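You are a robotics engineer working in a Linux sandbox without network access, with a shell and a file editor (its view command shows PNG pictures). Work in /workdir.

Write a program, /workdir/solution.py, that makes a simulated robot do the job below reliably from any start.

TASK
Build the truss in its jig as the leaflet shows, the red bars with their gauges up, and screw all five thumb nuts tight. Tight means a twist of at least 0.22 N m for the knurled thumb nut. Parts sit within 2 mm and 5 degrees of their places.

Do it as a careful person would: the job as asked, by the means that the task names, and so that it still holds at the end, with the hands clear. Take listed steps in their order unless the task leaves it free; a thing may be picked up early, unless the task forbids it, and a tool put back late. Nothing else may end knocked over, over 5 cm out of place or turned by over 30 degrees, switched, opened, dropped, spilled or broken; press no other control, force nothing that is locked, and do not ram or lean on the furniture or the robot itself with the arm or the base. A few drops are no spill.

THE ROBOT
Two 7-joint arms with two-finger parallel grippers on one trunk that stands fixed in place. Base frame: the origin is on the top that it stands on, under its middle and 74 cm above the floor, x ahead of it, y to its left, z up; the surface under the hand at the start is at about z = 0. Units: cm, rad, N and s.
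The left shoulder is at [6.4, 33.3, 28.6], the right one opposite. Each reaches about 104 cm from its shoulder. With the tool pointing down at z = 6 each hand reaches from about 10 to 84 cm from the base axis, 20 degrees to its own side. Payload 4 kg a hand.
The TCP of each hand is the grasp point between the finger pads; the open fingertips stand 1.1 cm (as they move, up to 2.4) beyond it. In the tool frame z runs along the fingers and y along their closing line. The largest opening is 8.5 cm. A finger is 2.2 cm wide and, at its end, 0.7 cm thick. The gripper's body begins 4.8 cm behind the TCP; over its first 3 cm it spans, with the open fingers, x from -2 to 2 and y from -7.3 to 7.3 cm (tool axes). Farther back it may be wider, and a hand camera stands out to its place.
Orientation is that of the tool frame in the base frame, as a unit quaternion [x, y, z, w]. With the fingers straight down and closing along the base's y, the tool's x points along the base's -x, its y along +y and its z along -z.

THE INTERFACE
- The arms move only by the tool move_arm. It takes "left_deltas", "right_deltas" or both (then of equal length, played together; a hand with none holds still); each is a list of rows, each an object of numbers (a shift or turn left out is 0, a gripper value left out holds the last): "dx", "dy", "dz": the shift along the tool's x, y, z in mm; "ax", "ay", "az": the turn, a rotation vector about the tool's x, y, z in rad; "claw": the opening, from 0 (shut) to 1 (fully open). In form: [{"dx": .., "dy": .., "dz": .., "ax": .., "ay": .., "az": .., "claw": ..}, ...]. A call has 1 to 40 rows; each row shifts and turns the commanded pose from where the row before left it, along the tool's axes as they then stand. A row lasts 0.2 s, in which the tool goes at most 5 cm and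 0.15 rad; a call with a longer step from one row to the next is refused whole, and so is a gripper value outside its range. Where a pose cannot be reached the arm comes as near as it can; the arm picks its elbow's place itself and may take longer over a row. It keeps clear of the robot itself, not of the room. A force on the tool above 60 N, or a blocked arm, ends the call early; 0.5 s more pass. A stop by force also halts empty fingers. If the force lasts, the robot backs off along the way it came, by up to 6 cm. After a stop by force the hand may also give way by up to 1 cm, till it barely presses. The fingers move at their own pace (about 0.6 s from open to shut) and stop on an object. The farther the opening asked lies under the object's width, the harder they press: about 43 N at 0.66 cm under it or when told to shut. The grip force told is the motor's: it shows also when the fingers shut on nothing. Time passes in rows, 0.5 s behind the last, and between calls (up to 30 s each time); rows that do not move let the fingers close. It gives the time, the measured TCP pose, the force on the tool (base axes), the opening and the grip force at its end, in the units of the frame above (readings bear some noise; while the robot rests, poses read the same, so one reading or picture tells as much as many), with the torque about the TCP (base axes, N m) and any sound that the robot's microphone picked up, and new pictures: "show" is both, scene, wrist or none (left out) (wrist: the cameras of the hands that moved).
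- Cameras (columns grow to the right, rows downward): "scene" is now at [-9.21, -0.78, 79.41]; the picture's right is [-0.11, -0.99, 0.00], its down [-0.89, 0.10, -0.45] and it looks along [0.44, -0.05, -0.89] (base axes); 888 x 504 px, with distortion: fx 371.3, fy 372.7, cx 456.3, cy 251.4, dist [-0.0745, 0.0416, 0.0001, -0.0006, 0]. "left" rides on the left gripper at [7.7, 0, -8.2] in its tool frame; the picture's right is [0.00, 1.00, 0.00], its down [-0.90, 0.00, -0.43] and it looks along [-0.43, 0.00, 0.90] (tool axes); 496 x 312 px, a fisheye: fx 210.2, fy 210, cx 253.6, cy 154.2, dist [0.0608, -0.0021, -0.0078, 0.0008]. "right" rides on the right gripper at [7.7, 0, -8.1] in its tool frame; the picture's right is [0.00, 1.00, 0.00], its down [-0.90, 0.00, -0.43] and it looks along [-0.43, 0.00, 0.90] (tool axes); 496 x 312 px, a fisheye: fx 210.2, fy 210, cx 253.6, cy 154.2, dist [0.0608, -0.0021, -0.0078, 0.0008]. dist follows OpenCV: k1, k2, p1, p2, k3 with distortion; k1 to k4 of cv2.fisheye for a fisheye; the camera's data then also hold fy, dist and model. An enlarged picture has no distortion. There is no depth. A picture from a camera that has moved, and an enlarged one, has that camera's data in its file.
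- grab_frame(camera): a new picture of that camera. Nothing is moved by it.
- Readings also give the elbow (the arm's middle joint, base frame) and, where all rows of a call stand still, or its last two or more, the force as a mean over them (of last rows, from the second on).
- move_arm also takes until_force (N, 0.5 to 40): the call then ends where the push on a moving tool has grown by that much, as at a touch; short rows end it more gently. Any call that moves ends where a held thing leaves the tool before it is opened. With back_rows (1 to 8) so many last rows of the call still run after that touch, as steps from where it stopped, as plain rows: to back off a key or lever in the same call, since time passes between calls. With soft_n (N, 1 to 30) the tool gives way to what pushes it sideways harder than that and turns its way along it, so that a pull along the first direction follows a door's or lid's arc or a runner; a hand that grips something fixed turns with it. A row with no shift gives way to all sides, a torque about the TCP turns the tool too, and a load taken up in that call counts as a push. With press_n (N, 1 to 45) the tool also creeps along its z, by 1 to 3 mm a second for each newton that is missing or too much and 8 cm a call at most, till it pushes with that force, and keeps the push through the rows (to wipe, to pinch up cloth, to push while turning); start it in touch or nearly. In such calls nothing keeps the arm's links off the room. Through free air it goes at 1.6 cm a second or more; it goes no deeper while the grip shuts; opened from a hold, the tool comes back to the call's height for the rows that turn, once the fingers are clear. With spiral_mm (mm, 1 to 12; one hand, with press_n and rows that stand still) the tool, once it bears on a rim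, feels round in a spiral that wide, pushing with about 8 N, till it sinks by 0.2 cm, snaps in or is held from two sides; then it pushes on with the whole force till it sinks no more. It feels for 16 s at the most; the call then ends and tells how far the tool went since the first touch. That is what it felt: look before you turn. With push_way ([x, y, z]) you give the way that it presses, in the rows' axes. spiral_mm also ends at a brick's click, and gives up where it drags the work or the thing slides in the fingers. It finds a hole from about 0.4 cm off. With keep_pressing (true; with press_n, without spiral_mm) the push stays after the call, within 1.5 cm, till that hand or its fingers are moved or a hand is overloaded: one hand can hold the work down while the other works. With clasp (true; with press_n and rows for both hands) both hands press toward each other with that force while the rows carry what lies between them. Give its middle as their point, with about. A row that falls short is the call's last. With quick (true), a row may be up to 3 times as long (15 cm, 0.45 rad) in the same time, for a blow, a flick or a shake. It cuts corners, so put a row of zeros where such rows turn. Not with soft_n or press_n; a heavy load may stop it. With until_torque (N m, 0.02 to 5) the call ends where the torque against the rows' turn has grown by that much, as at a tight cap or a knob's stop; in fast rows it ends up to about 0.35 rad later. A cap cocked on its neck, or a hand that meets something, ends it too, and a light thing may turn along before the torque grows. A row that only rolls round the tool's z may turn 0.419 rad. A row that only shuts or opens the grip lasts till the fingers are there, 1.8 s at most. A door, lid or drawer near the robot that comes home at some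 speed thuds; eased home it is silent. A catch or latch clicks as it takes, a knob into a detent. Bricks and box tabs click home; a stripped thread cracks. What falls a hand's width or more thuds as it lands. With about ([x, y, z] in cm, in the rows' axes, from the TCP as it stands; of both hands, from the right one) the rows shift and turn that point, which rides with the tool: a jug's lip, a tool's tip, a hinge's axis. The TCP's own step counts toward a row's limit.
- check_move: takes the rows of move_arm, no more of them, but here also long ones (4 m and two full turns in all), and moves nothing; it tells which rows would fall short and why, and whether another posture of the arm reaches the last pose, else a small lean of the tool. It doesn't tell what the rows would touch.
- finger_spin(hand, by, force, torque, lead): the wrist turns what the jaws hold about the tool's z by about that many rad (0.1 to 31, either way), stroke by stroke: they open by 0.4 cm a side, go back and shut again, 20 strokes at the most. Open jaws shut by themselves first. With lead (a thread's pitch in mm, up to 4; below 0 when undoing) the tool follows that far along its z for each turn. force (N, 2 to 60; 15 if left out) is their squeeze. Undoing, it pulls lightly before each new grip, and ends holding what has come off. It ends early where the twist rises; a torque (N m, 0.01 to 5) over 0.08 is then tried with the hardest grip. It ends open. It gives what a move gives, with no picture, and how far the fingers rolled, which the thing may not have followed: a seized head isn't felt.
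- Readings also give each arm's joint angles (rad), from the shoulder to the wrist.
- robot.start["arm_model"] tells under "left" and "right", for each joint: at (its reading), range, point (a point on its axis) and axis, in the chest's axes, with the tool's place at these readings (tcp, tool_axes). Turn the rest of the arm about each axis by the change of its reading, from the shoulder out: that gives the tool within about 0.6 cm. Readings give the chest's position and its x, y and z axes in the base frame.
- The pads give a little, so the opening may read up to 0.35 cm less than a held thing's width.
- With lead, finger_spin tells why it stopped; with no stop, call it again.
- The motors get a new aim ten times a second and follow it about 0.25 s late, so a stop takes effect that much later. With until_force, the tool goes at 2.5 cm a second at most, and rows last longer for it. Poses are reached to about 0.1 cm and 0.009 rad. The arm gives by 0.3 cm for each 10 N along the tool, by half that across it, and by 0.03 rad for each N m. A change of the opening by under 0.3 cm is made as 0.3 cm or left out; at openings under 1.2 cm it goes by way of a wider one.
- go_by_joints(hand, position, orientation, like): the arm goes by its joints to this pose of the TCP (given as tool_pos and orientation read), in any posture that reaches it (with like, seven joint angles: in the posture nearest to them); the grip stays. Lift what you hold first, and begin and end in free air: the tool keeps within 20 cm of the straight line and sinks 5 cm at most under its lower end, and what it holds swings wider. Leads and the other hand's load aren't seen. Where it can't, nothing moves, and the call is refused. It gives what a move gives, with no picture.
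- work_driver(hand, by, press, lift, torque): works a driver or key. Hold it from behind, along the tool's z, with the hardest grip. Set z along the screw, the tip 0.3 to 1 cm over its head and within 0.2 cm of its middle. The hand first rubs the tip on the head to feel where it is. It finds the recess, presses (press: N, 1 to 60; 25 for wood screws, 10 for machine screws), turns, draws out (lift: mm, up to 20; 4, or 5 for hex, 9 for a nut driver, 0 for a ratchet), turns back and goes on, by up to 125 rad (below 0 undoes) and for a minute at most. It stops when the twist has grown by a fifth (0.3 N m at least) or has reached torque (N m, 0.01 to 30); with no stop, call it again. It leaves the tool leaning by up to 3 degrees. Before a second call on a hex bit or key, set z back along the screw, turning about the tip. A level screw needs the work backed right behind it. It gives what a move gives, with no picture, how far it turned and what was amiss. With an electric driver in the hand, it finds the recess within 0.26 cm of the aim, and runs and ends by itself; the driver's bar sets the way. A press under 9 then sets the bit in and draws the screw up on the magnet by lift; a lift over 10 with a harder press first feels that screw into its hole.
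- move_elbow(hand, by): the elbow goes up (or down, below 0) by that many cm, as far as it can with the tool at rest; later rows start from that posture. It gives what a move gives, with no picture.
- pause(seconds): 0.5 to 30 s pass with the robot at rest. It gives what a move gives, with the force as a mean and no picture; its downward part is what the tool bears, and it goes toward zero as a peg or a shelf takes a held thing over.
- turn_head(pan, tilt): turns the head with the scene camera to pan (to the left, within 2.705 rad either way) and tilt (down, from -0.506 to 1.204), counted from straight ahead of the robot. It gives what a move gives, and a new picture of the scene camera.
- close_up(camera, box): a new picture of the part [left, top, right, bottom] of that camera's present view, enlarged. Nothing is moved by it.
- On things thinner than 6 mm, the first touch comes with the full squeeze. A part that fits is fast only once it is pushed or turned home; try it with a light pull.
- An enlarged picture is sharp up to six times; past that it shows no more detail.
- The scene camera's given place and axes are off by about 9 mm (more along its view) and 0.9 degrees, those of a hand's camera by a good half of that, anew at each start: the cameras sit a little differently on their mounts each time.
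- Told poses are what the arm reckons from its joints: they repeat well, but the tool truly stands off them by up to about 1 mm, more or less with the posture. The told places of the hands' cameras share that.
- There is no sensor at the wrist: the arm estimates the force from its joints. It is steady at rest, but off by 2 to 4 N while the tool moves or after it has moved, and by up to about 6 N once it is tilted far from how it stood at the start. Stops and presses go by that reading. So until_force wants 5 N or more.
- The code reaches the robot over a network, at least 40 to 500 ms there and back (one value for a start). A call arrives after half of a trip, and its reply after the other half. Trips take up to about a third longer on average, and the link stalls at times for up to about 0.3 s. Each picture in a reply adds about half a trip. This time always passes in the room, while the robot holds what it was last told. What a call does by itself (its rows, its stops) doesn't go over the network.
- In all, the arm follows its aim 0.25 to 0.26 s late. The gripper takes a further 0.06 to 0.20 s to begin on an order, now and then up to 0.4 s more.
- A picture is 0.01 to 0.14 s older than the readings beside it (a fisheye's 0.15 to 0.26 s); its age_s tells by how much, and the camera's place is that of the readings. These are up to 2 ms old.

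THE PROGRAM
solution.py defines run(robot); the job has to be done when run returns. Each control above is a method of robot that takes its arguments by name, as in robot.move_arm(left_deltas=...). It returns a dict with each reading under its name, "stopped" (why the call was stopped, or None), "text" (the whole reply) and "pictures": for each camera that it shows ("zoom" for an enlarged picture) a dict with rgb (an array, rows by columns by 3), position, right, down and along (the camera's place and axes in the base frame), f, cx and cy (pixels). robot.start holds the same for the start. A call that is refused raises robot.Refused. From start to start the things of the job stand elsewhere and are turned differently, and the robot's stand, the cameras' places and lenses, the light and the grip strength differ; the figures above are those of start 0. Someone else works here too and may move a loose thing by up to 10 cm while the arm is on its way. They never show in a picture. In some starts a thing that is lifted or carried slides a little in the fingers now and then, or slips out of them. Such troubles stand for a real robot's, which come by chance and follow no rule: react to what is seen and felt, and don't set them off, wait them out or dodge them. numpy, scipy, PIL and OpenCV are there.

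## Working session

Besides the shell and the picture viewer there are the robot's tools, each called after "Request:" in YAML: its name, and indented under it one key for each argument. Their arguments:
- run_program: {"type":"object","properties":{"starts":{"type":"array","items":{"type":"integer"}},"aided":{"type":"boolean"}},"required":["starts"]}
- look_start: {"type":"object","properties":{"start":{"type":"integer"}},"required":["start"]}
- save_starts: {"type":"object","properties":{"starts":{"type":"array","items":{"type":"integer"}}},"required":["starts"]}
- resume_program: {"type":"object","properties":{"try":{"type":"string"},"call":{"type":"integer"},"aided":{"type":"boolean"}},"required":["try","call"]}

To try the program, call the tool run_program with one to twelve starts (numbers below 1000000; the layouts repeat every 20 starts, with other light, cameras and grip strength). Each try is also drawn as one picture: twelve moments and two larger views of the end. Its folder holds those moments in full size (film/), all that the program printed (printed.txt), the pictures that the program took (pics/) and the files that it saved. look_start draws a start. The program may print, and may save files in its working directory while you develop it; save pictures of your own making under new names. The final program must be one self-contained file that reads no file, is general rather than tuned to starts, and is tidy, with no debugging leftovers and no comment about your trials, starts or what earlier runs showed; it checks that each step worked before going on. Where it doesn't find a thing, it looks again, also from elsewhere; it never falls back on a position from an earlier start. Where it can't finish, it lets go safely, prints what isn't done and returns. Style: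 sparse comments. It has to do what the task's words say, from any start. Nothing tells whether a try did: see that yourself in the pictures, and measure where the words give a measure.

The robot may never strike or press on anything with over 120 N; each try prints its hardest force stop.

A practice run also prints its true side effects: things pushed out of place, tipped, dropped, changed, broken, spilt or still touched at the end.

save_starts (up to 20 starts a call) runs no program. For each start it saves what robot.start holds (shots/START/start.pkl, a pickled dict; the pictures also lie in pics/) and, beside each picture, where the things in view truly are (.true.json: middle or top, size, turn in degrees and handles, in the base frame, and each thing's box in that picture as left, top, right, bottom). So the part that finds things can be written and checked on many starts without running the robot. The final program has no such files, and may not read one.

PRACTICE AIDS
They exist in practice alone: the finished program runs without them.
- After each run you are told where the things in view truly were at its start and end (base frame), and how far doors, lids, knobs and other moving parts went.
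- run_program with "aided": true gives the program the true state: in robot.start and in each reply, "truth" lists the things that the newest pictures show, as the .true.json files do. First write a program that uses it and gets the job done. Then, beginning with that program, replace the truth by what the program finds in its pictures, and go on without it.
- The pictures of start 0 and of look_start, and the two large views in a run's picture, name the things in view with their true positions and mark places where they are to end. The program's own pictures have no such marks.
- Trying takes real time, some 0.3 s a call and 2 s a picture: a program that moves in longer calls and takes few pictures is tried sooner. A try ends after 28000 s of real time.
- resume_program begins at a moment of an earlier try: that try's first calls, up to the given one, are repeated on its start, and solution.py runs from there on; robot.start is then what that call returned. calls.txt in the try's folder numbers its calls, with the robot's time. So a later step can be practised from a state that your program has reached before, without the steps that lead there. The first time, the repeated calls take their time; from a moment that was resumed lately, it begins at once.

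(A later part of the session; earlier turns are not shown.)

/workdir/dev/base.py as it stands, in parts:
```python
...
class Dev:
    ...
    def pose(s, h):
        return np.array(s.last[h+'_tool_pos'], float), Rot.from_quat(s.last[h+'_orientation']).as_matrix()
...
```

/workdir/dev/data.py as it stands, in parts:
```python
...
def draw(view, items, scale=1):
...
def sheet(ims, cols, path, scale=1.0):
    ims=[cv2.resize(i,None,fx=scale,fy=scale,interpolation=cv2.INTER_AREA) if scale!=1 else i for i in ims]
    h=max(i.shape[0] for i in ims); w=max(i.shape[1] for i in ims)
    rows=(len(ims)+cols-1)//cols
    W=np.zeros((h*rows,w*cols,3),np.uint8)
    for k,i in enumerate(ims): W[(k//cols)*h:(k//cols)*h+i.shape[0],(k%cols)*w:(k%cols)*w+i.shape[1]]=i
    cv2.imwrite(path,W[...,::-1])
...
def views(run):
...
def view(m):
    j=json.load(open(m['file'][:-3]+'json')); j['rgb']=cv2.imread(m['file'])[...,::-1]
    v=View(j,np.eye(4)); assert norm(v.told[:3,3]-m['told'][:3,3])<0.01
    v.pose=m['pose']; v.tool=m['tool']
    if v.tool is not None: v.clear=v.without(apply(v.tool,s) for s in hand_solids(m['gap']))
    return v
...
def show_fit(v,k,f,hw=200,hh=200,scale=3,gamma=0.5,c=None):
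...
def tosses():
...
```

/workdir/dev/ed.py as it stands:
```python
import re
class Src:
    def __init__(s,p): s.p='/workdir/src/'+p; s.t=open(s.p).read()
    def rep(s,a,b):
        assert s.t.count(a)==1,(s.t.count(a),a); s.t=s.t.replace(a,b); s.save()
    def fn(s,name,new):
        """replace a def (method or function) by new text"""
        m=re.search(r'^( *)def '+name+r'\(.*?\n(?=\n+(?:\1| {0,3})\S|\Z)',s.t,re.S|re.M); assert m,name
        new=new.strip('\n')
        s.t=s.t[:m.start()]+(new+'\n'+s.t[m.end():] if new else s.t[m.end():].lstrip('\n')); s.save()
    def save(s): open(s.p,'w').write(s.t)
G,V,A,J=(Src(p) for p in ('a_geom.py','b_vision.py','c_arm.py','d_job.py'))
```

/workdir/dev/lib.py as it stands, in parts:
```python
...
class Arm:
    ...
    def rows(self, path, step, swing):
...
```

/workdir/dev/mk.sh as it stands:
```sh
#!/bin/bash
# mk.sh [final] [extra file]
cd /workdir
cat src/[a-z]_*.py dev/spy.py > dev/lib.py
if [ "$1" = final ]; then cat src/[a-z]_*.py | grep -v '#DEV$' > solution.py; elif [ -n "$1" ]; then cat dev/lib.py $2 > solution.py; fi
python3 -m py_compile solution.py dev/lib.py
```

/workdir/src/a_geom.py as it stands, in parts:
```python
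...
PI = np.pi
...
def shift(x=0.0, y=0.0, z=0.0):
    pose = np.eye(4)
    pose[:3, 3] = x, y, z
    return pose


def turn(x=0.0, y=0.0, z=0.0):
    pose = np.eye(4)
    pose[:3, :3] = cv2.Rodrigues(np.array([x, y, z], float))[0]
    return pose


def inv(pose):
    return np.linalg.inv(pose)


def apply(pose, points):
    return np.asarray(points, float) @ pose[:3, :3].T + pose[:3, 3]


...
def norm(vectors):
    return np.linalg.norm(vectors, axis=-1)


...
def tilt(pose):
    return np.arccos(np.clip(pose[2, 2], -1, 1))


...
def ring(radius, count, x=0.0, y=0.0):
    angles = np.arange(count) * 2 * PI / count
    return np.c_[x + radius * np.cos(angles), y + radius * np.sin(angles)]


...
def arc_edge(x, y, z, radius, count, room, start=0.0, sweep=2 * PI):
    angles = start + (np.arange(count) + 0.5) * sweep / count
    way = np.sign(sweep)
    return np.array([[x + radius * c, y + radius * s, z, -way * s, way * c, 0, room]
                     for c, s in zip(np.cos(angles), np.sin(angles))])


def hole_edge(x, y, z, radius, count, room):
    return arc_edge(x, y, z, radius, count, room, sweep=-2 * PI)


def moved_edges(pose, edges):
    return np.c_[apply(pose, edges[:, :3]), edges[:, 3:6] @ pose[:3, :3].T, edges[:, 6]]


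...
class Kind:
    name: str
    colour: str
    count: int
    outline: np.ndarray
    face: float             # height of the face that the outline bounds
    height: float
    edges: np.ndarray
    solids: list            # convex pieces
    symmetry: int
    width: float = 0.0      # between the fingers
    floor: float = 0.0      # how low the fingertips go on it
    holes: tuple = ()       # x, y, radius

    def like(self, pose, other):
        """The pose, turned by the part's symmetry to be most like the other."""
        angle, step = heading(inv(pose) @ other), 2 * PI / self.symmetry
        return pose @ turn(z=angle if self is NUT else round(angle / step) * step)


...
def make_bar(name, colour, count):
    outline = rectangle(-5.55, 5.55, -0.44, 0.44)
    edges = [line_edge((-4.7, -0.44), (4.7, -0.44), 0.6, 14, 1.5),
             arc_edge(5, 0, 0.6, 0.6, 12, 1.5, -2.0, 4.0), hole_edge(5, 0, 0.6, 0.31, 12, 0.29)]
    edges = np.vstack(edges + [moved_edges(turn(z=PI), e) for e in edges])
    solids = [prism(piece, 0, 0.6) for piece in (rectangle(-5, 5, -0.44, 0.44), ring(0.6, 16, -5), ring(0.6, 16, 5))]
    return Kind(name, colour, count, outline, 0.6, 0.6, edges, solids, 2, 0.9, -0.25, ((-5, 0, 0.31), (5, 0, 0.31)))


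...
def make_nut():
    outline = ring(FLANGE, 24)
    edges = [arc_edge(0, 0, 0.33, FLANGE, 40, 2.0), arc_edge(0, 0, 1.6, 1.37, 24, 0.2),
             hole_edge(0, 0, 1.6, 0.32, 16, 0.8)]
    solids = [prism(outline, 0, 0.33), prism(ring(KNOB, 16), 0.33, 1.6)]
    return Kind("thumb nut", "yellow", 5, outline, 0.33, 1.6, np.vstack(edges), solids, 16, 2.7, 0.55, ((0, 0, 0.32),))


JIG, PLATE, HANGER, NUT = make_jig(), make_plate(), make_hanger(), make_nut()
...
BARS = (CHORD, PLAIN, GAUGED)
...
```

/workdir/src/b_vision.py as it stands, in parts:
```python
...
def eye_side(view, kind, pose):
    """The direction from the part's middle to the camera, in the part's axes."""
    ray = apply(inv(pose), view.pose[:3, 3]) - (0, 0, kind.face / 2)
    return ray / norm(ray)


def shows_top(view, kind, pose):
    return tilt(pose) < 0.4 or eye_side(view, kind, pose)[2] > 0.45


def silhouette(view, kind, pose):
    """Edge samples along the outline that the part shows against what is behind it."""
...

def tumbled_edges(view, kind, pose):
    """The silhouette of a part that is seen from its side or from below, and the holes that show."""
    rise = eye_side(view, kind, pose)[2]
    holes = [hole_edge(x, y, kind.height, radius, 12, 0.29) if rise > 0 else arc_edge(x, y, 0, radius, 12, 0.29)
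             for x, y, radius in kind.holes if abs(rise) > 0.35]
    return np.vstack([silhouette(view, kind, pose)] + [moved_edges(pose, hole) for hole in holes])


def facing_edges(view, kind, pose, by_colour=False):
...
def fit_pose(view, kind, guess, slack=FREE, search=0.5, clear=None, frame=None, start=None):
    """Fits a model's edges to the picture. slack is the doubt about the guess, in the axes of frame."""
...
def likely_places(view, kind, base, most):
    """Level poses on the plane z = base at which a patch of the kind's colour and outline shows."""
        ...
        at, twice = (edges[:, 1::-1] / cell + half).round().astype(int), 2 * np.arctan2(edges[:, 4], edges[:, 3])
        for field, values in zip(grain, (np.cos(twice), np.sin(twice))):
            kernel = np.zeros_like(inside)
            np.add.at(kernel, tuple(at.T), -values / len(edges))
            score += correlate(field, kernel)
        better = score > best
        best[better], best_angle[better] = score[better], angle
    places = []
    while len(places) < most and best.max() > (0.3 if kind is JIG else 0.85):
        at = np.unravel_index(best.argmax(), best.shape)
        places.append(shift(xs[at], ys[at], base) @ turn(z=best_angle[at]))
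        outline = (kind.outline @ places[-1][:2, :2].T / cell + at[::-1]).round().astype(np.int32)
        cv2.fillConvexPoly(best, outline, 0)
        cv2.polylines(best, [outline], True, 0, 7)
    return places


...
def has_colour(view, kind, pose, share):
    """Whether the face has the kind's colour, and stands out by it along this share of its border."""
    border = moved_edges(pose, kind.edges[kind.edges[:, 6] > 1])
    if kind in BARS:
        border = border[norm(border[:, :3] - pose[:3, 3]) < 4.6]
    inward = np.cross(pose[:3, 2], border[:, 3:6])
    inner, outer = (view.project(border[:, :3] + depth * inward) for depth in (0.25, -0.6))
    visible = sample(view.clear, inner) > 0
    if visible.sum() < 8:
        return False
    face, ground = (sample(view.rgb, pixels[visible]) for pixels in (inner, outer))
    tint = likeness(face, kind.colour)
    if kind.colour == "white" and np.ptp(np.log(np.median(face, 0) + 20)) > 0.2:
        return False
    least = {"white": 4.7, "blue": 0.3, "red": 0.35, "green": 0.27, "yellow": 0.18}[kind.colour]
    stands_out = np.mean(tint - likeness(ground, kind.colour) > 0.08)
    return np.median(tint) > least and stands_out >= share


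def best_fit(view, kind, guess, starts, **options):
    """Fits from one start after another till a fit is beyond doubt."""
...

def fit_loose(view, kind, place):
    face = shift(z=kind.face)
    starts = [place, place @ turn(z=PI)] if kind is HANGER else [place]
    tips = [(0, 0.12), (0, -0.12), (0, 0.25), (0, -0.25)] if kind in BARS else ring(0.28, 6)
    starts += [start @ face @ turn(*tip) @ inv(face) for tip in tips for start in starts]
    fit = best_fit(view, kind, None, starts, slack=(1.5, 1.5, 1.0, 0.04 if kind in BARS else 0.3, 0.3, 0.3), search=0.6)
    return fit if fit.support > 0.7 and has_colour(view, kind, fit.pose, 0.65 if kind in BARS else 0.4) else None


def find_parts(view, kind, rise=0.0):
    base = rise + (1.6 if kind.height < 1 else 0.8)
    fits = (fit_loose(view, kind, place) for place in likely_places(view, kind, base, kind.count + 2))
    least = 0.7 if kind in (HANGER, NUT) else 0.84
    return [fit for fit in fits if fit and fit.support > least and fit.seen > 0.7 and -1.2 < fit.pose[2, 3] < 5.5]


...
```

View /workdir/v/a.png

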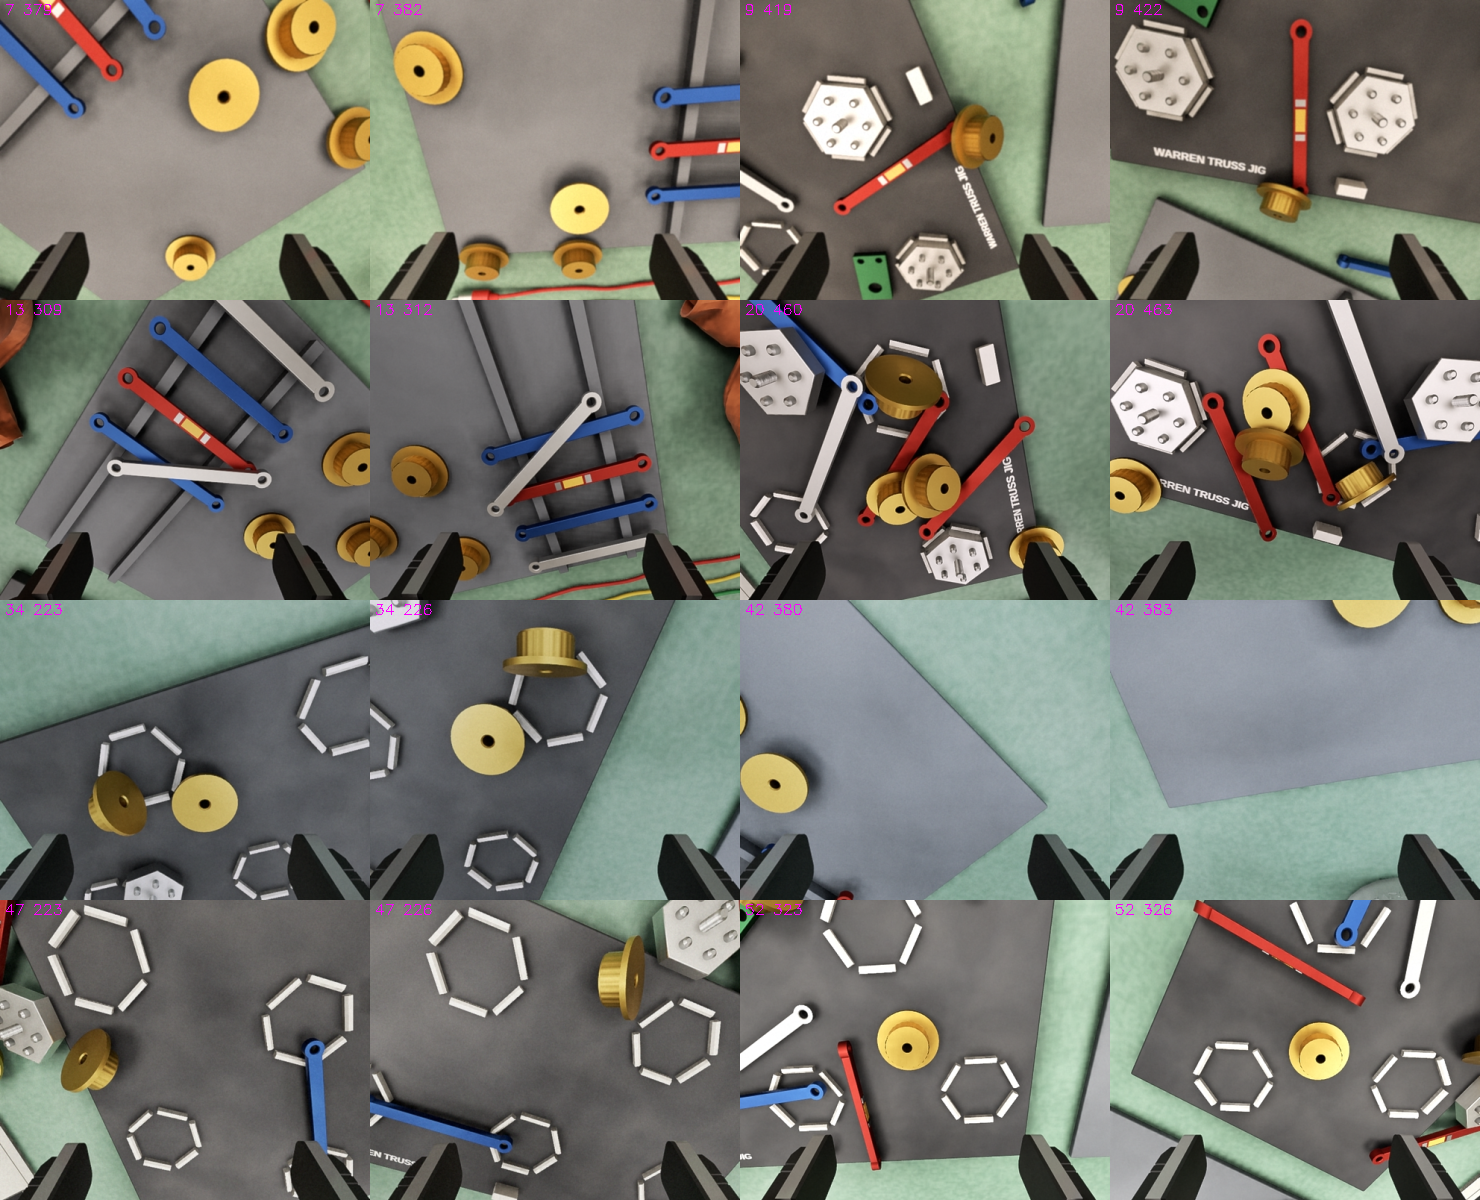

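```bash
cd /workdir/dev && export OMP_NUM_THREADS=1 && cat > e.py <<'E'
from ed import *
V.rep('''    border = moved_edges(pose, kind.edges[kind.edges[:, 6] > 1])
    if kind in BARS:
        border = border[norm(border[:, :3] - pose[:3, 3]) < 4.6]
    inward = np.cross(pose[:3, 2], border[:, 3:6])
''','''    border, normal = moved_edges(pose, kind.edges[kind.edges[:, 6] > 1]), pose[:3, 2]
    if not shows_top(view, kind, pose):
        border, normal = silhouette(view, kind, pose), pose[:3, :3] @ eye_side(view, kind, pose)
    if kind in BARS:
        border = border[norm(border[:, :3] - pose[:3, 3]) < 4.6]
    inward = np.cross(normal, border[:, 3:6])
''')
V.fn('fit_loose','''
def tumbles(kind):
    """The turns in which a dropped part may come to rest."""
    if kind in (PLATE, NUT):
        angles = (2.5, 1.6, 0.7) if kind is PLATE else (2.05, 0.65)
        return [turn(x=PI)] + [turn(*tip) for angle in angles for tip in ring(angle, 12 if angle > 1 else 6)]
    return [turn(y=pitch) @ turn(x=roll) for roll in (PI / 2, 0.9, -0.9) for pitch in (0, 0.17, -0.17)]


def fit_loose(view, kind, place, seen=None):
    """Fits a part that lies about the level place, be it upright or tumbled, as it may have been seen before."""
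    def turned(start, spin):
        return start @ shift(z=kind.face) @ spin @ shift(z=-kind.face)

    starts = [place, place @ turn(z=PI)] if kind is HANGER else [place]
    tips = [(0, 0.12), (0, -0.12), (0, 0.25), (0, -0.25)] if kind in BARS else ring(0.28, 6)
    starts += [turned(start, turn(*tip)) for tip in tips for start in starts]
    fit = best_fit(view, kind, None, starts, slack=(1.5, 1.5, 1.0, 0.04 if kind in BARS else 0.3, 0.3, 0.3), search=0.6)
    if fit.support < 0.9:
        other = best_fit(view, kind, None, [turned(place, spin) for spin in tumbles(kind)], search=0.9)
        other.upright = fit  #DEV
        if other.support > max(fit.support + 0.08, 0.75):
            fit = other
    return fit if fit.support > 0.7 and has_colour(view, kind, fit.pose, 0.65 if kind in BARS else 0.4) else None
''')
V.rep("(0.3 if kind is JIG else 0.85)","{JIG: 0.3, NUT: 0.55}.get(kind, 0.8)")
E
python3 e.py && ./mk.sh && cat > t_tum.py <<'E'
from data import *
T=tosses()
sel=[int(a) for a in sys.argv[2].split(',')]; kinds={'nut':[NUT],'bar':BARS,'oth':[PLATE,HANGER]}[sys.argv[1]]
ims=[]
for i in sel:
    run,_,ns,p=T[i]; V=views(run); rows=[]
    for n in ns:
        m=V[min(V,key=lambda x:abs(x-n))]; v=view(m); t=time.time()
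        F=[(k,f) for k in kinds for f in find_parts(v,k)]
        for k,f in F:
            c=apply(f.pose,[0,0,k.face/2])
            rows.append((k.name,round(c[0]/3),round(c[1]/3),f"{i} {n} {k.name[:5]} c {c.round(2)} ax {f.pose[:3,0 if k in BARS else 2].round(2)} tilt {tilt(f.pose):.2f} sup {f.support:.2f} up {getattr(f,'upright',f).support:.2f} t {time.time()-t:.1f}"))
        if n!=ns[0]: ims.append(cv2.resize(draw(v,[(k,f.pose,(255,0,255),'%.2f'%f.support) for k,f in F],1.5),(370,370),interpolation=cv2.INTER_AREA)[:300])
    for r in sorted(rows): print(r[-1])
sheet(ims,4,'/workdir/v/a.png')
E
python3 t_tum.py nut 7,9,20,34,47,52
```

```text
7 376 thumb c [ 23.88 -32.17   1.05] ax [-0.   -0.36  0.93] tilt 0.37 sup 0.86 up 0.86 t 0.9
7 376 thumb c [ 23.11 -16.98   0.95] ax [-0.03  0.    1.  ] tilt 0.03 sup 1.00 up 1.00 t 0.9
7 379 thumb c [ 23.15 -16.94   0.98] ax [ 0.01 -0.01  1.  ] tilt 0.02 sup 0.87 up 0.87 t 0.8
7 382 thumb c [ 23.16 -16.97   1.03] ax [-0. -0.  1.] tilt 0.00 sup 1.00 up 1.00 t 0.8
7 376 thumb c [ 31.77 -32.8    0.55] ax [-0.25 -0.92 -0.3 ] tilt 1.87 sup 0.97 up 0.88 t 0.9
7 379 thumb c [ 31.95 -32.47   1.16] ax [-0.   -0.29  0.96] tilt 0.29 sup 1.00 up 1.00 t 0.8
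7 382 thumb c [ 31.85 -32.5    0.87] ax [-0.   -0.29  0.96] tilt 0.30 sup 0.92 up 0.92 t 0.8
7 376 thumb c [ 31.99 -27.18   1.76] ax [0.16 0.22 0.96] tilt 0.28 sup 0.93 up 0.93 t 0.9
7 379 thumb c [ 32.1  -26.99   2.07] ax [0.15 0.02 0.99] tilt 0.16 sup 0.89 up 0.89 t 0.8
7 382 thumb c [ 32.09 -27.     2.42] ax [-0.01  0.06 -1.  ] tilt 3.08 sup 0.80 up 0.58 t 0.8
9 416 thumb c [ 23.14 -17.03   1.02] ax [0.01 0.01 1.  ] tilt 0.01 sup 0.98 up 0.98 t 0.2
9 416 thumb c [29.38 -1.65  1.04] ax [-0.02 -0.98 -0.17] tilt 1.74 sup 0.97 up 0.69 t 0.2
9 422 thumb c [29.43 -1.54  1.66] ax [ 0.08 -0.72  0.69] tilt 0.81 sup 1.00 up 1.00 t 0.0
20 457 thumb c [20.45 22.92  1.55] ax [-0.01  0.02  1.  ] tilt 0.02 sup 0.92 up 0.92 t 0.9
20 463 thumb c [20.54 22.87  1.67] ax [ 0.   -0.01  1.  ] tilt 0.01 sup 1.00 up 1.00 t 0.9
20 463 thumb c [25.3   7.2   1.65] ax [ 0.46  0.69 -0.56] tilt 2.17 sup 0.77 up 0.45 t 0.9
20 457 thumb c [25.41  8.01 -0.11] ax [-0.24  0.8  -0.55] tilt 2.15 sup 0.81 up 0.60 t 0.9
20 460 thumb c [26.12  7.84  3.03] ax [ 0.5   0.71 -0.5 ] tilt 2.10 sup 0.88 up 0.44 t 0.9
20 457 thumb c [26.58 14.52  2.61] ax [-0.8   0.29 -0.53] tilt 2.12 sup 0.87 up 0.65 t 0.9
20 460 thumb c [26.69 14.38  2.96] ax [-0.66 -0.06  0.75] tilt 0.73 sup 0.99 up 0.49 t 0.9
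20 457 thumb c [29.2 15.   1.5] ax [-0.19  0.24  0.95] tilt 0.31 sup 0.80 up 0.80 t 0.9
20 460 thumb c [29.16 14.77  2.26] ax [-0.15  0.25  0.96] tilt 0.30 sup 0.84 up 0.84 t 0.9
20 463 thumb c [29.19 14.79  2.3 ] ax [-0.15  0.26  0.95] tilt 0.30 sup 0.90 up 0.90 t 0.9
34 223 thumb c [33.36  1.27  2.87] ax [ 0.26  0.86 -0.45] tilt 2.03 sup 0.77 up 0.59 t 0.4
34 226 thumb c [33.42  1.44  2.97] ax [ 0.05 -0.02 -1.  ] tilt 3.09 sup 0.80 up 0.50 t 0.6
34 220 thumb c [33.31  1.79  1.91] ax [ 0.09 -0.32  0.94] tilt 0.34 sup 0.93 up 0.93 t 0.6
34 220 thumb c [37.98 -0.99  2.87] ax [ 0.96  0.15 -0.24] tilt 1.81 sup 0.87 up 0.54 t 0.6
34 223 thumb c [38.06 -1.08  3.27] ax [ 0.95  0.16 -0.26] tilt 1.84 sup 0.90 up 0.35 t 0.4
47 220 thumb c [36.   12.48  2.93] ax [-0.4   0.77 -0.49] tilt 2.08 sup 0.94 up 0.62 t 0.9
47 223 thumb c [36.03 12.46  3.27] ax [-0.41  0.78 -0.48] tilt 2.07 sup 0.88 up 0.34 t 0.6
47 220 thumb c [44.42 11.46  1.66] ax [ 0.75  0.1  -0.65] tilt 2.28 sup 0.92 up 0.78 t 0.9
52 320 thumb c [26.67  5.84  1.6 ] ax [0.01 0.02 1.  ] tilt 0.03 sup 1.00 up 1.00 t 0.8
52 323 thumb c [26.66  5.86  1.62] ax [-0.  0.  1.] tilt 0.00 sup 1.00 up 1.00 t 0.2
52 326 thumb c [26.61  5.84  1.64] ax [-0. -0.  1.] tilt 0.00 sup 1.00 up 1.00 t 0.4
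52 320 thumb c [36.06 12.67  3.14] ax [-0.41  0.78 -0.47] tilt 2.06 sup 0.97 up 0.65 t 0.8
52 320 thumb c [44.51 11.73  1.49] ax [ 0.94  0.06 -0.33] tilt 1.91 sup 0.95 up 0.66 t 0.8
```

View /workdir/v/a.png

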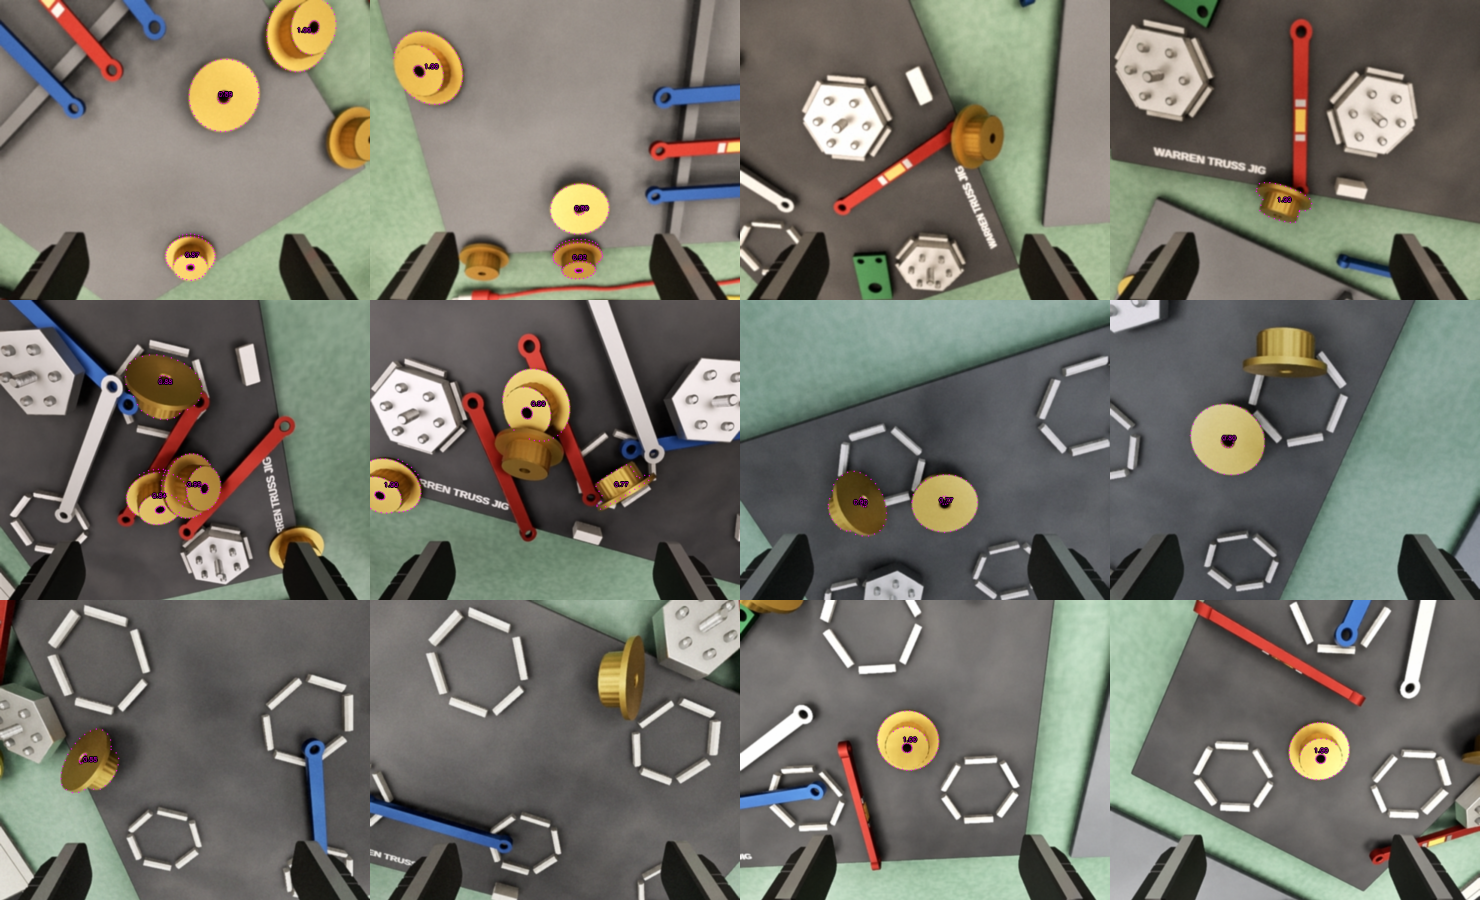

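```bash
cd /workdir/dev && export OMP_NUM_THREADS=1 && cat > t.py <<'E'
from data import *
T=tosses(); ims=[]
for i,j in ((7,2),(34,2),(47,2),(9,1),(47,1)):
    run,_,ns,p=T[i]; V=views(run); m=V[min(V,key=lambda x:abs(x-ns[j]))]; v=view(m)
    for pl in likely_places(v,NUT,0.8,7):
        f=best_fit(v,NUT,None,[pl@shift(z=.33)@s@shift(z=-.33) for s in tumbles(NUT)],search=0.9)
        print(i,j,pl[:3,3],round(f.support,2),round(f.seen,2),f.pose[:3,3],round(tilt(f.pose),2),has_colour(v,NUT,f.pose,0.4))
        if f.support>0.45: ims.append(show_fit(v,NUT,f,150,150,3,1.0))
sheet(ims[:10],5,'/workdir/v/a.png')
E
python3 t.py
```

```text
7 2 [ 23.135 -16.909   0.8  ] 1.0 1.0 [ 23.16  -16.972   0.866] 0.0 True
7 2 [ 32.135 -27.709   0.8  ] 0.8 1.0 [ 32.095 -27.011   2.584] 3.08 True
7 2 [ 31.935 -32.509   0.8  ] 0.85 1.0 [ 31.85  -32.447   0.726] 0.29 True
7 2 [ 23.935 -32.109   0.8  ] 0.55 0.91 [ 23.809 -32.327   1.478] 3.01 True
7 2 [ 42.335 -29.509   0.8  ] 0.5 1.0 [ 41.985 -28.019   0.35 ] 1.01 False
7 2 [ 42.135 -24.709   0.8  ] 0.45 0.89 [ 41.362 -24.889   1.822] 2.28 False
34 2 [32.581  1.536  0.8  ] 0.8 1.0 [33.413  1.447  3.133] 3.09 True
34 2 [38.181 -1.264  0.8  ] 0.65 1.0 [37.802 -1.025  2.323] 1.85 True
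34 2 [22.981 -0.464  0.8  ] 0.4 1.0 [23.393 -0.234  1.005] 1.94 False
47 2 [35.057 12.663  0.8  ] 0.6 1.0 [35.821 12.126  1.612] 1.88 True
47 2 [33.657  7.263  0.8  ] 0.27 1.0 [33.579  7.544  1.255] 2.01 False
47 2 [33.257 20.463  0.8  ] 0.23 1.0 [33.278 20.412  1.963] 3.06 False
47 2 [18.257 22.863  0.8  ] 0.39 1.0 [19.263 22.825  0.456] 0.79 False
9 1 [29.18  -1.617  0.8  ] 0.58 1.0 [29.689 -1.193  2.298] 2.05 True
9 1 [32.38   1.983  0.8  ] 0.34 1.0 [31.64   1.911  1.916] 2.27 False
47 1 [36.034 13.305  0.8  ] 0.88 1.0 [36.098 12.332  3.345] 2.07 True
47 1 [33.834  7.705  0.8  ] 0.26 1.0 [33.587  7.661  2.114] 3.04 False
47 1 [33.234 20.505  0.8  ] 0.41 1.0 [33.01  19.664  2.092] 1.95 False
```

View /workdir/v/a.png

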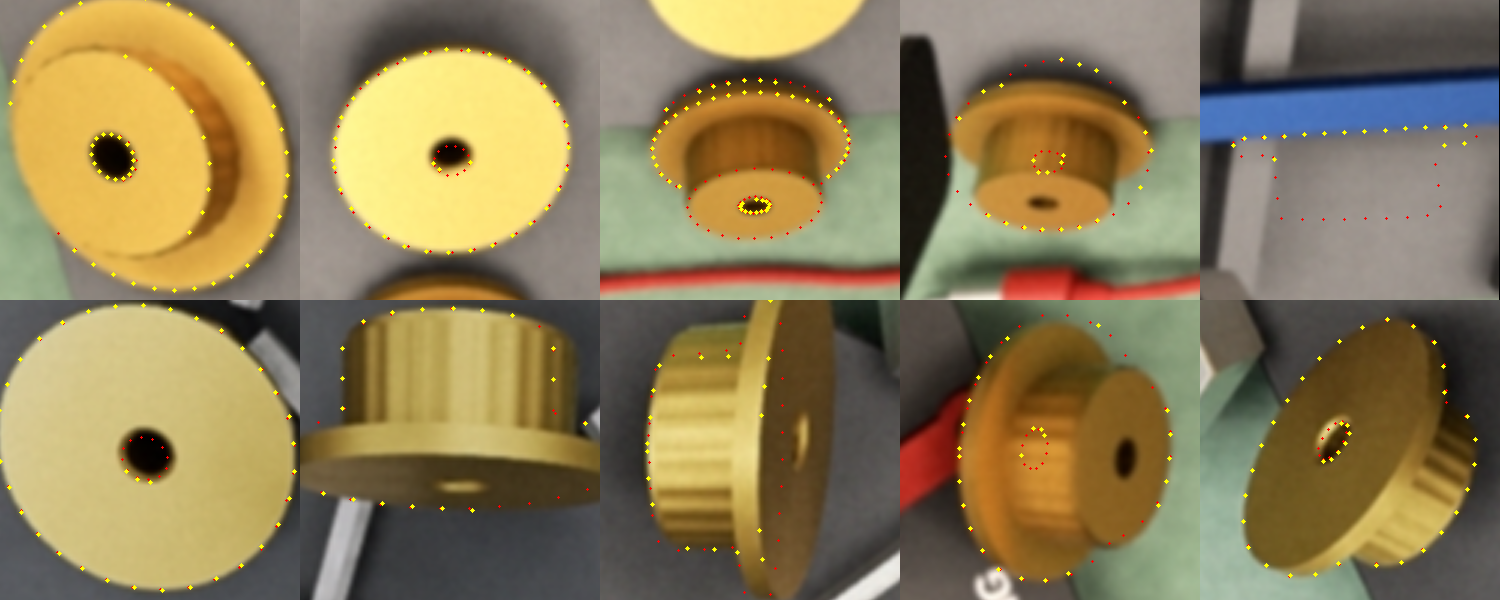

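```bash
cd /workdir/dev && export OMP_NUM_THREADS=1 && cat > e.py <<'E'
from ed import *
G.rep('''    holes: tuple = ()       # x, y, radius
''','''    holes: tuple = ()       # x, and the radius at the top and at the underside
''')
G.rep("((-5, 0, 0.31), (5, 0, 0.31))","[(x, 0.31, 0.31) for x in (-5, 5)]")
G.rep("((0, 0, 0.32),)","[(0, 0.32, 0.39)]")
V.fn('tumbled_edges','''
def tumbled_edges(view, kind, pose):
    """The silhouette of a part that is seen from its side or from below, and the holes that show."""
    rise = eye_side(view, kind, pose)[2]
    holes = [hole_edge(x, 0, kind.height, upper, 12, 0.4) if rise > 0 else arc_edge(x, 0, 0, lower, 12, 0.4)
             for x, upper, lower in kind.holes if abs(rise) > 0.35]
    return np.vstack([silhouette(view, kind, pose)] + [moved_edges(pose, hole) for hole in holes])
''')
V.fn('tumbles','''
def tumbles(view, kind, place):
    """Poses in which a dropped part that shows at the place may have come to rest."""
    if kind in (PLATE, NUT):
        tips = [*ring(2.5, 12), *ring(1.6, 12)] if kind is PLATE else ring(2.0, 12)
        spins, middle, rise = [turn(*tip) for tip in [(PI, 0), *tips, *ring(0.7, 8)]], 0.6, 1.8
    else:
        spins = [turn(y=pitch) @ turn(x=roll) for roll in (PI / 2, 0.9, -0.9) for pitch in (0, 0.17, -0.17)]
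        middle, rise = 0.3, 0.3
    ray = view.pose[:3, 3] - apply(place, [0, 0, kind.face])
    return [shift(*ray * rise / ray[2]) @ place @ shift(z=kind.face) @ spin @ shift(z=-middle) for spin in spins]
''')
V.fn('fit_loose','''
def fit_loose(view, kind, place):
    face = shift(z=kind.face)
    starts = [place, place @ turn(z=PI)] if kind is HANGER else [place]
    tips = [(0, 0.12), (0, -0.12), (0, 0.25), (0, -0.25)] if kind in BARS else ring(0.28, 6)
    starts += [start @ face @ turn(*tip) @ inv(face) for tip in tips for start in starts]
    fit = best_fit(view, kind, None, starts, slack=(1.5, 1.5, 1.0, 0.04 if kind in BARS else 0.3, 0.3, 0.3), search=0.6)
    if fit.support < 0.9 or (kind is NUT and tilt(fit.pose) > 0.1):
        other = best_fit(view, kind, None, tumbles(view, kind, place), search=0.9)
        other = other.support and best_fit(view, kind, None, [other.pose], search=0.6) or other
        other.upright = fit  #DEV
        if other.support > max(fit.support + (0.03 if kind is NUT else 0.08), 0.75):
            fit = other
    return fit if fit.support > 0.7 and has_colour(view, kind, fit.pose, 0.65 if kind in BARS else 0.4) else None
''')
E
python3 e.py && ./mk.sh && python3 t_tum.py nut 7,9,20,34,47,52,55,56,29,39,42,44
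```

```text
7 376 thumb c [ 23.88 -32.17   1.05] ax [-0.   -0.36  0.93] tilt 0.37 sup 0.86 up 0.86 t 0.9
7 376 thumb c [ 23.11 -16.98   0.95] ax [-0.03  0.    1.  ] tilt 0.03 sup 1.00 up 1.00 t 0.9
7 379 thumb c [ 23.15 -16.94   0.98] ax [ 0.01 -0.01  1.  ] tilt 0.02 sup 0.87 up 0.87 t 0.9
7 382 thumb c [ 23.16 -16.97   1.03] ax [-0. -0.  1.] tilt 0.00 sup 1.00 up 1.00 t 1.1
7 376 thumb c [ 31.91 -32.5    1.  ] ax [-0.31 -0.93 -0.21] tilt 1.78 sup 1.00 up 0.88 t 0.9
7 379 thumb c [ 31.95 -32.47   1.16] ax [-0.   -0.29  0.96] tilt 0.29 sup 1.00 up 1.00 t 0.9
7 382 thumb c [ 31.85 -32.5    0.87] ax [-0.   -0.29  0.96] tilt 0.30 sup 0.92 up 0.92 t 1.1
7 376 thumb c [ 32.16 -26.94   2.71] ax [ 0.06  0.03 -1.  ] tilt 3.08 sup 1.00 up 0.93 t 0.9
7 379 thumb c [ 32.15 -26.99   2.49] ax [ 0.04  0.   -1.  ] tilt 3.10 sup 0.96 up 0.89 t 0.9
7 382 thumb c [ 32.1  -27.01   2.4 ] ax [-0.    0.05 -1.  ] tilt 3.09 sup 0.81 up 0.58 t 1.1
9 416 thumb c [ 23.14 -17.03   1.02] ax [0.01 0.01 1.  ] tilt 0.01 sup 0.98 up 0.98 t 0.4
9 422 thumb c [29.44 -1.56  1.63] ax [ 0.08 -0.72  0.69] tilt 0.81 sup 1.00 up 1.00 t 0.2
9 416 thumb c [29.43 -1.27  2.01] ax [-0.01 -0.99 -0.11] tilt 1.68 sup 0.93 up 0.69 t 0.4
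20 457 thumb c [20.45 22.92  1.55] ax [-0.01  0.02  1.  ] tilt 0.02 sup 0.92 up 0.92 t 1.1
20 463 thumb c [20.54 22.87  1.67] ax [ 0.   -0.01  1.  ] tilt 0.01 sup 1.00 up 1.00 t 1.0
20 457 thumb c [26.13  7.76  3.47] ax [ 0.53  0.71 -0.47] tilt 2.06 sup 0.84 up 0.60 t 1.1
20 460 thumb c [26.06  7.77  3.3 ] ax [ 0.51  0.73 -0.46] tilt 2.05 sup 0.93 up 0.44 t 0.9
20 463 thumb c [26.1   7.82  3.28] ax [ 0.51  0.73 -0.45] tilt 2.04 sup 0.80 up 0.45 t 1.0
20 457 thumb c [26.67 14.45  2.83] ax [-0.82  0.32 -0.47] tilt 2.06 sup 0.90 up 0.65 t 1.1
20 460 thumb c [26.66 14.3   3.12] ax [-0.66 -0.06  0.75] tilt 0.72 sup 1.00 up 0.49 t 0.9
20 457 thumb c [29.14 14.54  3.02] ax [-0.2   0.79 -0.59] tilt 2.20 sup 0.84 up 0.80 t 1.1
20 460 thumb c [29.16 14.77  2.26] ax [-0.15  0.25  0.96] tilt 0.30 sup 0.84 up 0.84 t 0.9
20 463 thumb c [29.2  14.79  2.36] ax [-0.14  0.26  0.95] tilt 0.30 sup 0.93 up 0.90 t 1.0
34 220 thumb c [33.42  1.38  3.12] ax [ 0.02 -0.05 -1.  ] tilt 3.09 sup 1.00 up 0.93 t 0.8
34 226 thumb c [33.47  1.43  2.98] ax [ 0. -0. -1.] tilt 3.14 sup 0.84 up 0.50 t 0.6
34 220 thumb c [37.94 -1.15  3.28] ax [ 0.96  0.17 -0.22] tilt 1.79 sup 0.86 up 0.54 t 0.8
34 223 thumb c [37.92 -1.16  3.45] ax [ 0.96  0.16 -0.22] tilt 1.79 sup 0.93 up 0.35 t 0.3
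34 226 thumb c [37.94 -1.12  3.58] ax [ 0.97  0.15 -0.21] tilt 1.78 sup 0.97 up 0.35 t 0.6
47 220 thumb c [36.03 12.47  3.12] ax [-0.42  0.77 -0.47] tilt 2.06 sup 0.86 up 0.62 t 1.2
47 223 thumb c [36.01 12.43  3.34] ax [-0.42  0.78 -0.47] tilt 2.06 sup 0.98 up 0.34 t 0.6
47 226 thumb c [35.99 12.51  3.4 ] ax [-0.42  0.78 -0.46] tilt 2.05 sup 0.90 up 0.28 t 0.9
47 220 thumb c [44.54 11.48  1.66] ax [-0.06 -0.01 -1.  ] tilt 3.08 sup 0.84 up 0.78 t 1.2
52 320 thumb c [26.67  5.84  1.6 ] ax [0.01 0.02 1.  ] tilt 0.03 sup 1.00 up 1.00 t 1.0
52 323 thumb c [26.66  5.86  1.62] ax [-0.  0.  1.] tilt 0.00 sup 1.00 up 1.00 t 0.2
52 326 thumb c [26.61  5.84  1.64] ax [-0. -0.  1.] tilt 0.00 sup 1.00 up 1.00 t 0.5
52 320 thumb c [36.03 12.66  3.25] ax [-0.42  0.77 -0.47] tilt 2.06 sup 0.88 up 0.65 t 1.0
52 320 thumb c [44.68 11.74  1.48] ax [-0.05 -0.01 -1.  ] tilt 3.09 sup 0.80 up 0.66 t 1.0
55 382 thumb c [22.06 20.22  2.43] ax [-0.57  0.68 -0.46] tilt 2.05 sup 0.97 up 0.58 t 0.9
55 385 thumb c [22.02 20.2   2.44] ax [0.04 0.07 1.  ] tilt 0.08 sup 0.97 up 0.97 t 0.6
55 388 thumb c [22.24 20.21  2.72] ax [0.04 0.08 1.  ] tilt 0.09 sup 1.00 up 0.43 t 0.6
55 382 thumb c [26.66  5.7   1.64] ax [0.02 0.01 1.  ] tilt 0.02 sup 1.00 up 1.00 t 0.9
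55 388 thumb c [26.67  5.77  1.7 ] ax [0. 0. 1.] tilt 0.00 sup 1.00 up 1.00 t 0.6
55 382 thumb c [36.06 12.5   3.14] ax [-0.42  0.78 -0.47] tilt 2.06 sup 0.84 up 0.52 t 0.9
55 385 thumb c [35.87 12.45  3.46] ax [-0.42  0.78 -0.46] tilt 2.05 sup 0.96 up 0.48 t 0.6
55 382 thumb c [44.58 11.51  1.65] ax [-0.07 -0.01 -1.  ] tilt 3.08 sup 0.85 up 0.78 t 0.9
56 401 thumb c [ 40.69 -38.69   1.82] ax [-0.08 -0.2  -0.98] tilt 2.92 sup 0.87 up 0.74 t 1.1
29 400 thumb c [10.64 10.78  1.47] ax [ 0.02 -0.02  1.  ] tilt 0.02 sup 1.00 up 1.00 t 0.7
29 406 thumb c [10.78 10.71  1.62] ax [ 0.01 -0.01  1.  ] tilt 0.01 sup 1.00 up 1.00 t 0.6
29 400 thumb c [24.83  6.25  2.43] ax [-0.2   0.07 -0.98] tilt 2.92 sup 1.00 up 0.93 t 0.7
29 403 thumb c [24.82  6.28  2.34] ax [-0.18 -0.28  0.94] tilt 0.34 sup 0.98 up 0.39 t 1.1
29 406 thumb c [24.86  6.3   2.35] ax [-0.19 -0.3   0.94] tilt 0.36 sup 0.95 up 0.95 t 0.6
29 400 thumb c [34.   -5.6   1.72] ax [-0.03  0.07 -1.  ] tilt 3.06 sup 0.90 up 0.78 t 0.7
39 317 thumb c [33.4  1.5  2.8] ax [ 0.03  0.   -1.  ] tilt 3.11 sup 1.00 up 0.70 t 0.8
39 320 thumb c [37.81 -1.12  2.82] ax [ 0.94  0.17 -0.31] tilt 1.88 sup 0.85 up 0.54 t 0.8
39 317 thumb c [46.84  2.77  1.88] ax [-0.   -0.02  1.  ] tilt 0.02 sup 0.98 up 0.98 t 0.8
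39 320 thumb c [46.86  2.69  1.69] ax [-0.    0.01  1.  ] tilt 0.01 sup 1.00 up 1.00 t 0.8
39 323 thumb c [46.79  2.75  1.7 ] ax [0. 0. 1.] tilt 0.00 sup 1.00 up 1.00 t 0.7
42 377 thumb c [ 31.36 -38.06   1.05] ax [ 0.01 -0.01  1.  ] tilt 0.01 sup 1.00 up 1.00 t 1.1
42 377 thumb c [ 32.28 -32.37   1.69] ax [-0.25 -0.03  0.97] tilt 0.26 sup 1.00 up 1.00 t 1.1
44 416 thumb c [ 33.45 -47.87   0.56] ax [-0.   -0.17  0.99] tilt 0.17 sup 0.96 up 0.96 t 1.0
44 422 thumb c [ 33.46 -47.84   0.48] ax [-0.02 -0.12  0.99] tilt 0.12 sup 0.76 up 0.76 t 1.9
44 416 thumb c [ 32.33 -32.35   2.53] ax [ 0.04 -0.03 -1.  ] tilt 3.09 sup 1.00 up 0.95 t 1.0
44 422 thumb c [ 32.3  -32.27   2.39] ax [ 0.04 -0.01 -1.  ] tilt 3.10 sup 0.89 up 0.63 t 1.9
```

```bash
cd /workdir/dev && export OMP_NUM_THREADS=1 && cat > t.py <<'E'
from data import *
T=tosses(); ims=[]
for i,j,c in ((7,2,(32.12,-27,2.4)),(34,1,(33.45,1.42,3.0)),(34,2,(33.45,1.42,3.0)),(44,2,(32.3,-32.3,2.4))):
    run,_,ns,p=T[i]; V=views(run); m=V[min(V,key=lambda x:abs(x-ns[j]))]; v=view(m)
    f=fit_pose(v,NUT,shift(*c)@turn(x=PI),(.5,.5,.5,.001,.001,.3))
    print(f.support,f.pose[:3,3],eye_side(v,NUT,f.pose))
    ims.append(show_fit(v,NUT,f,330,300,5,1.0))
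sheet(ims,2,'/workdir/v/a.png')
E
python3 t.py
```

```text
0.7727272727272727 [ 32.098 -27.056   2.429] [-0.061 -0.522 -0.851]
0.7045454545454546 [33.387  1.348  3.152] [-0.137  0.484 -0.864]
0.8666666666666667 [33.462  1.429  3.136] [ 0.329  0.163 -0.93 ]
0.8695652173913043 [ 32.293 -32.272   2.482] [ 0.379  0.078 -0.922]
```

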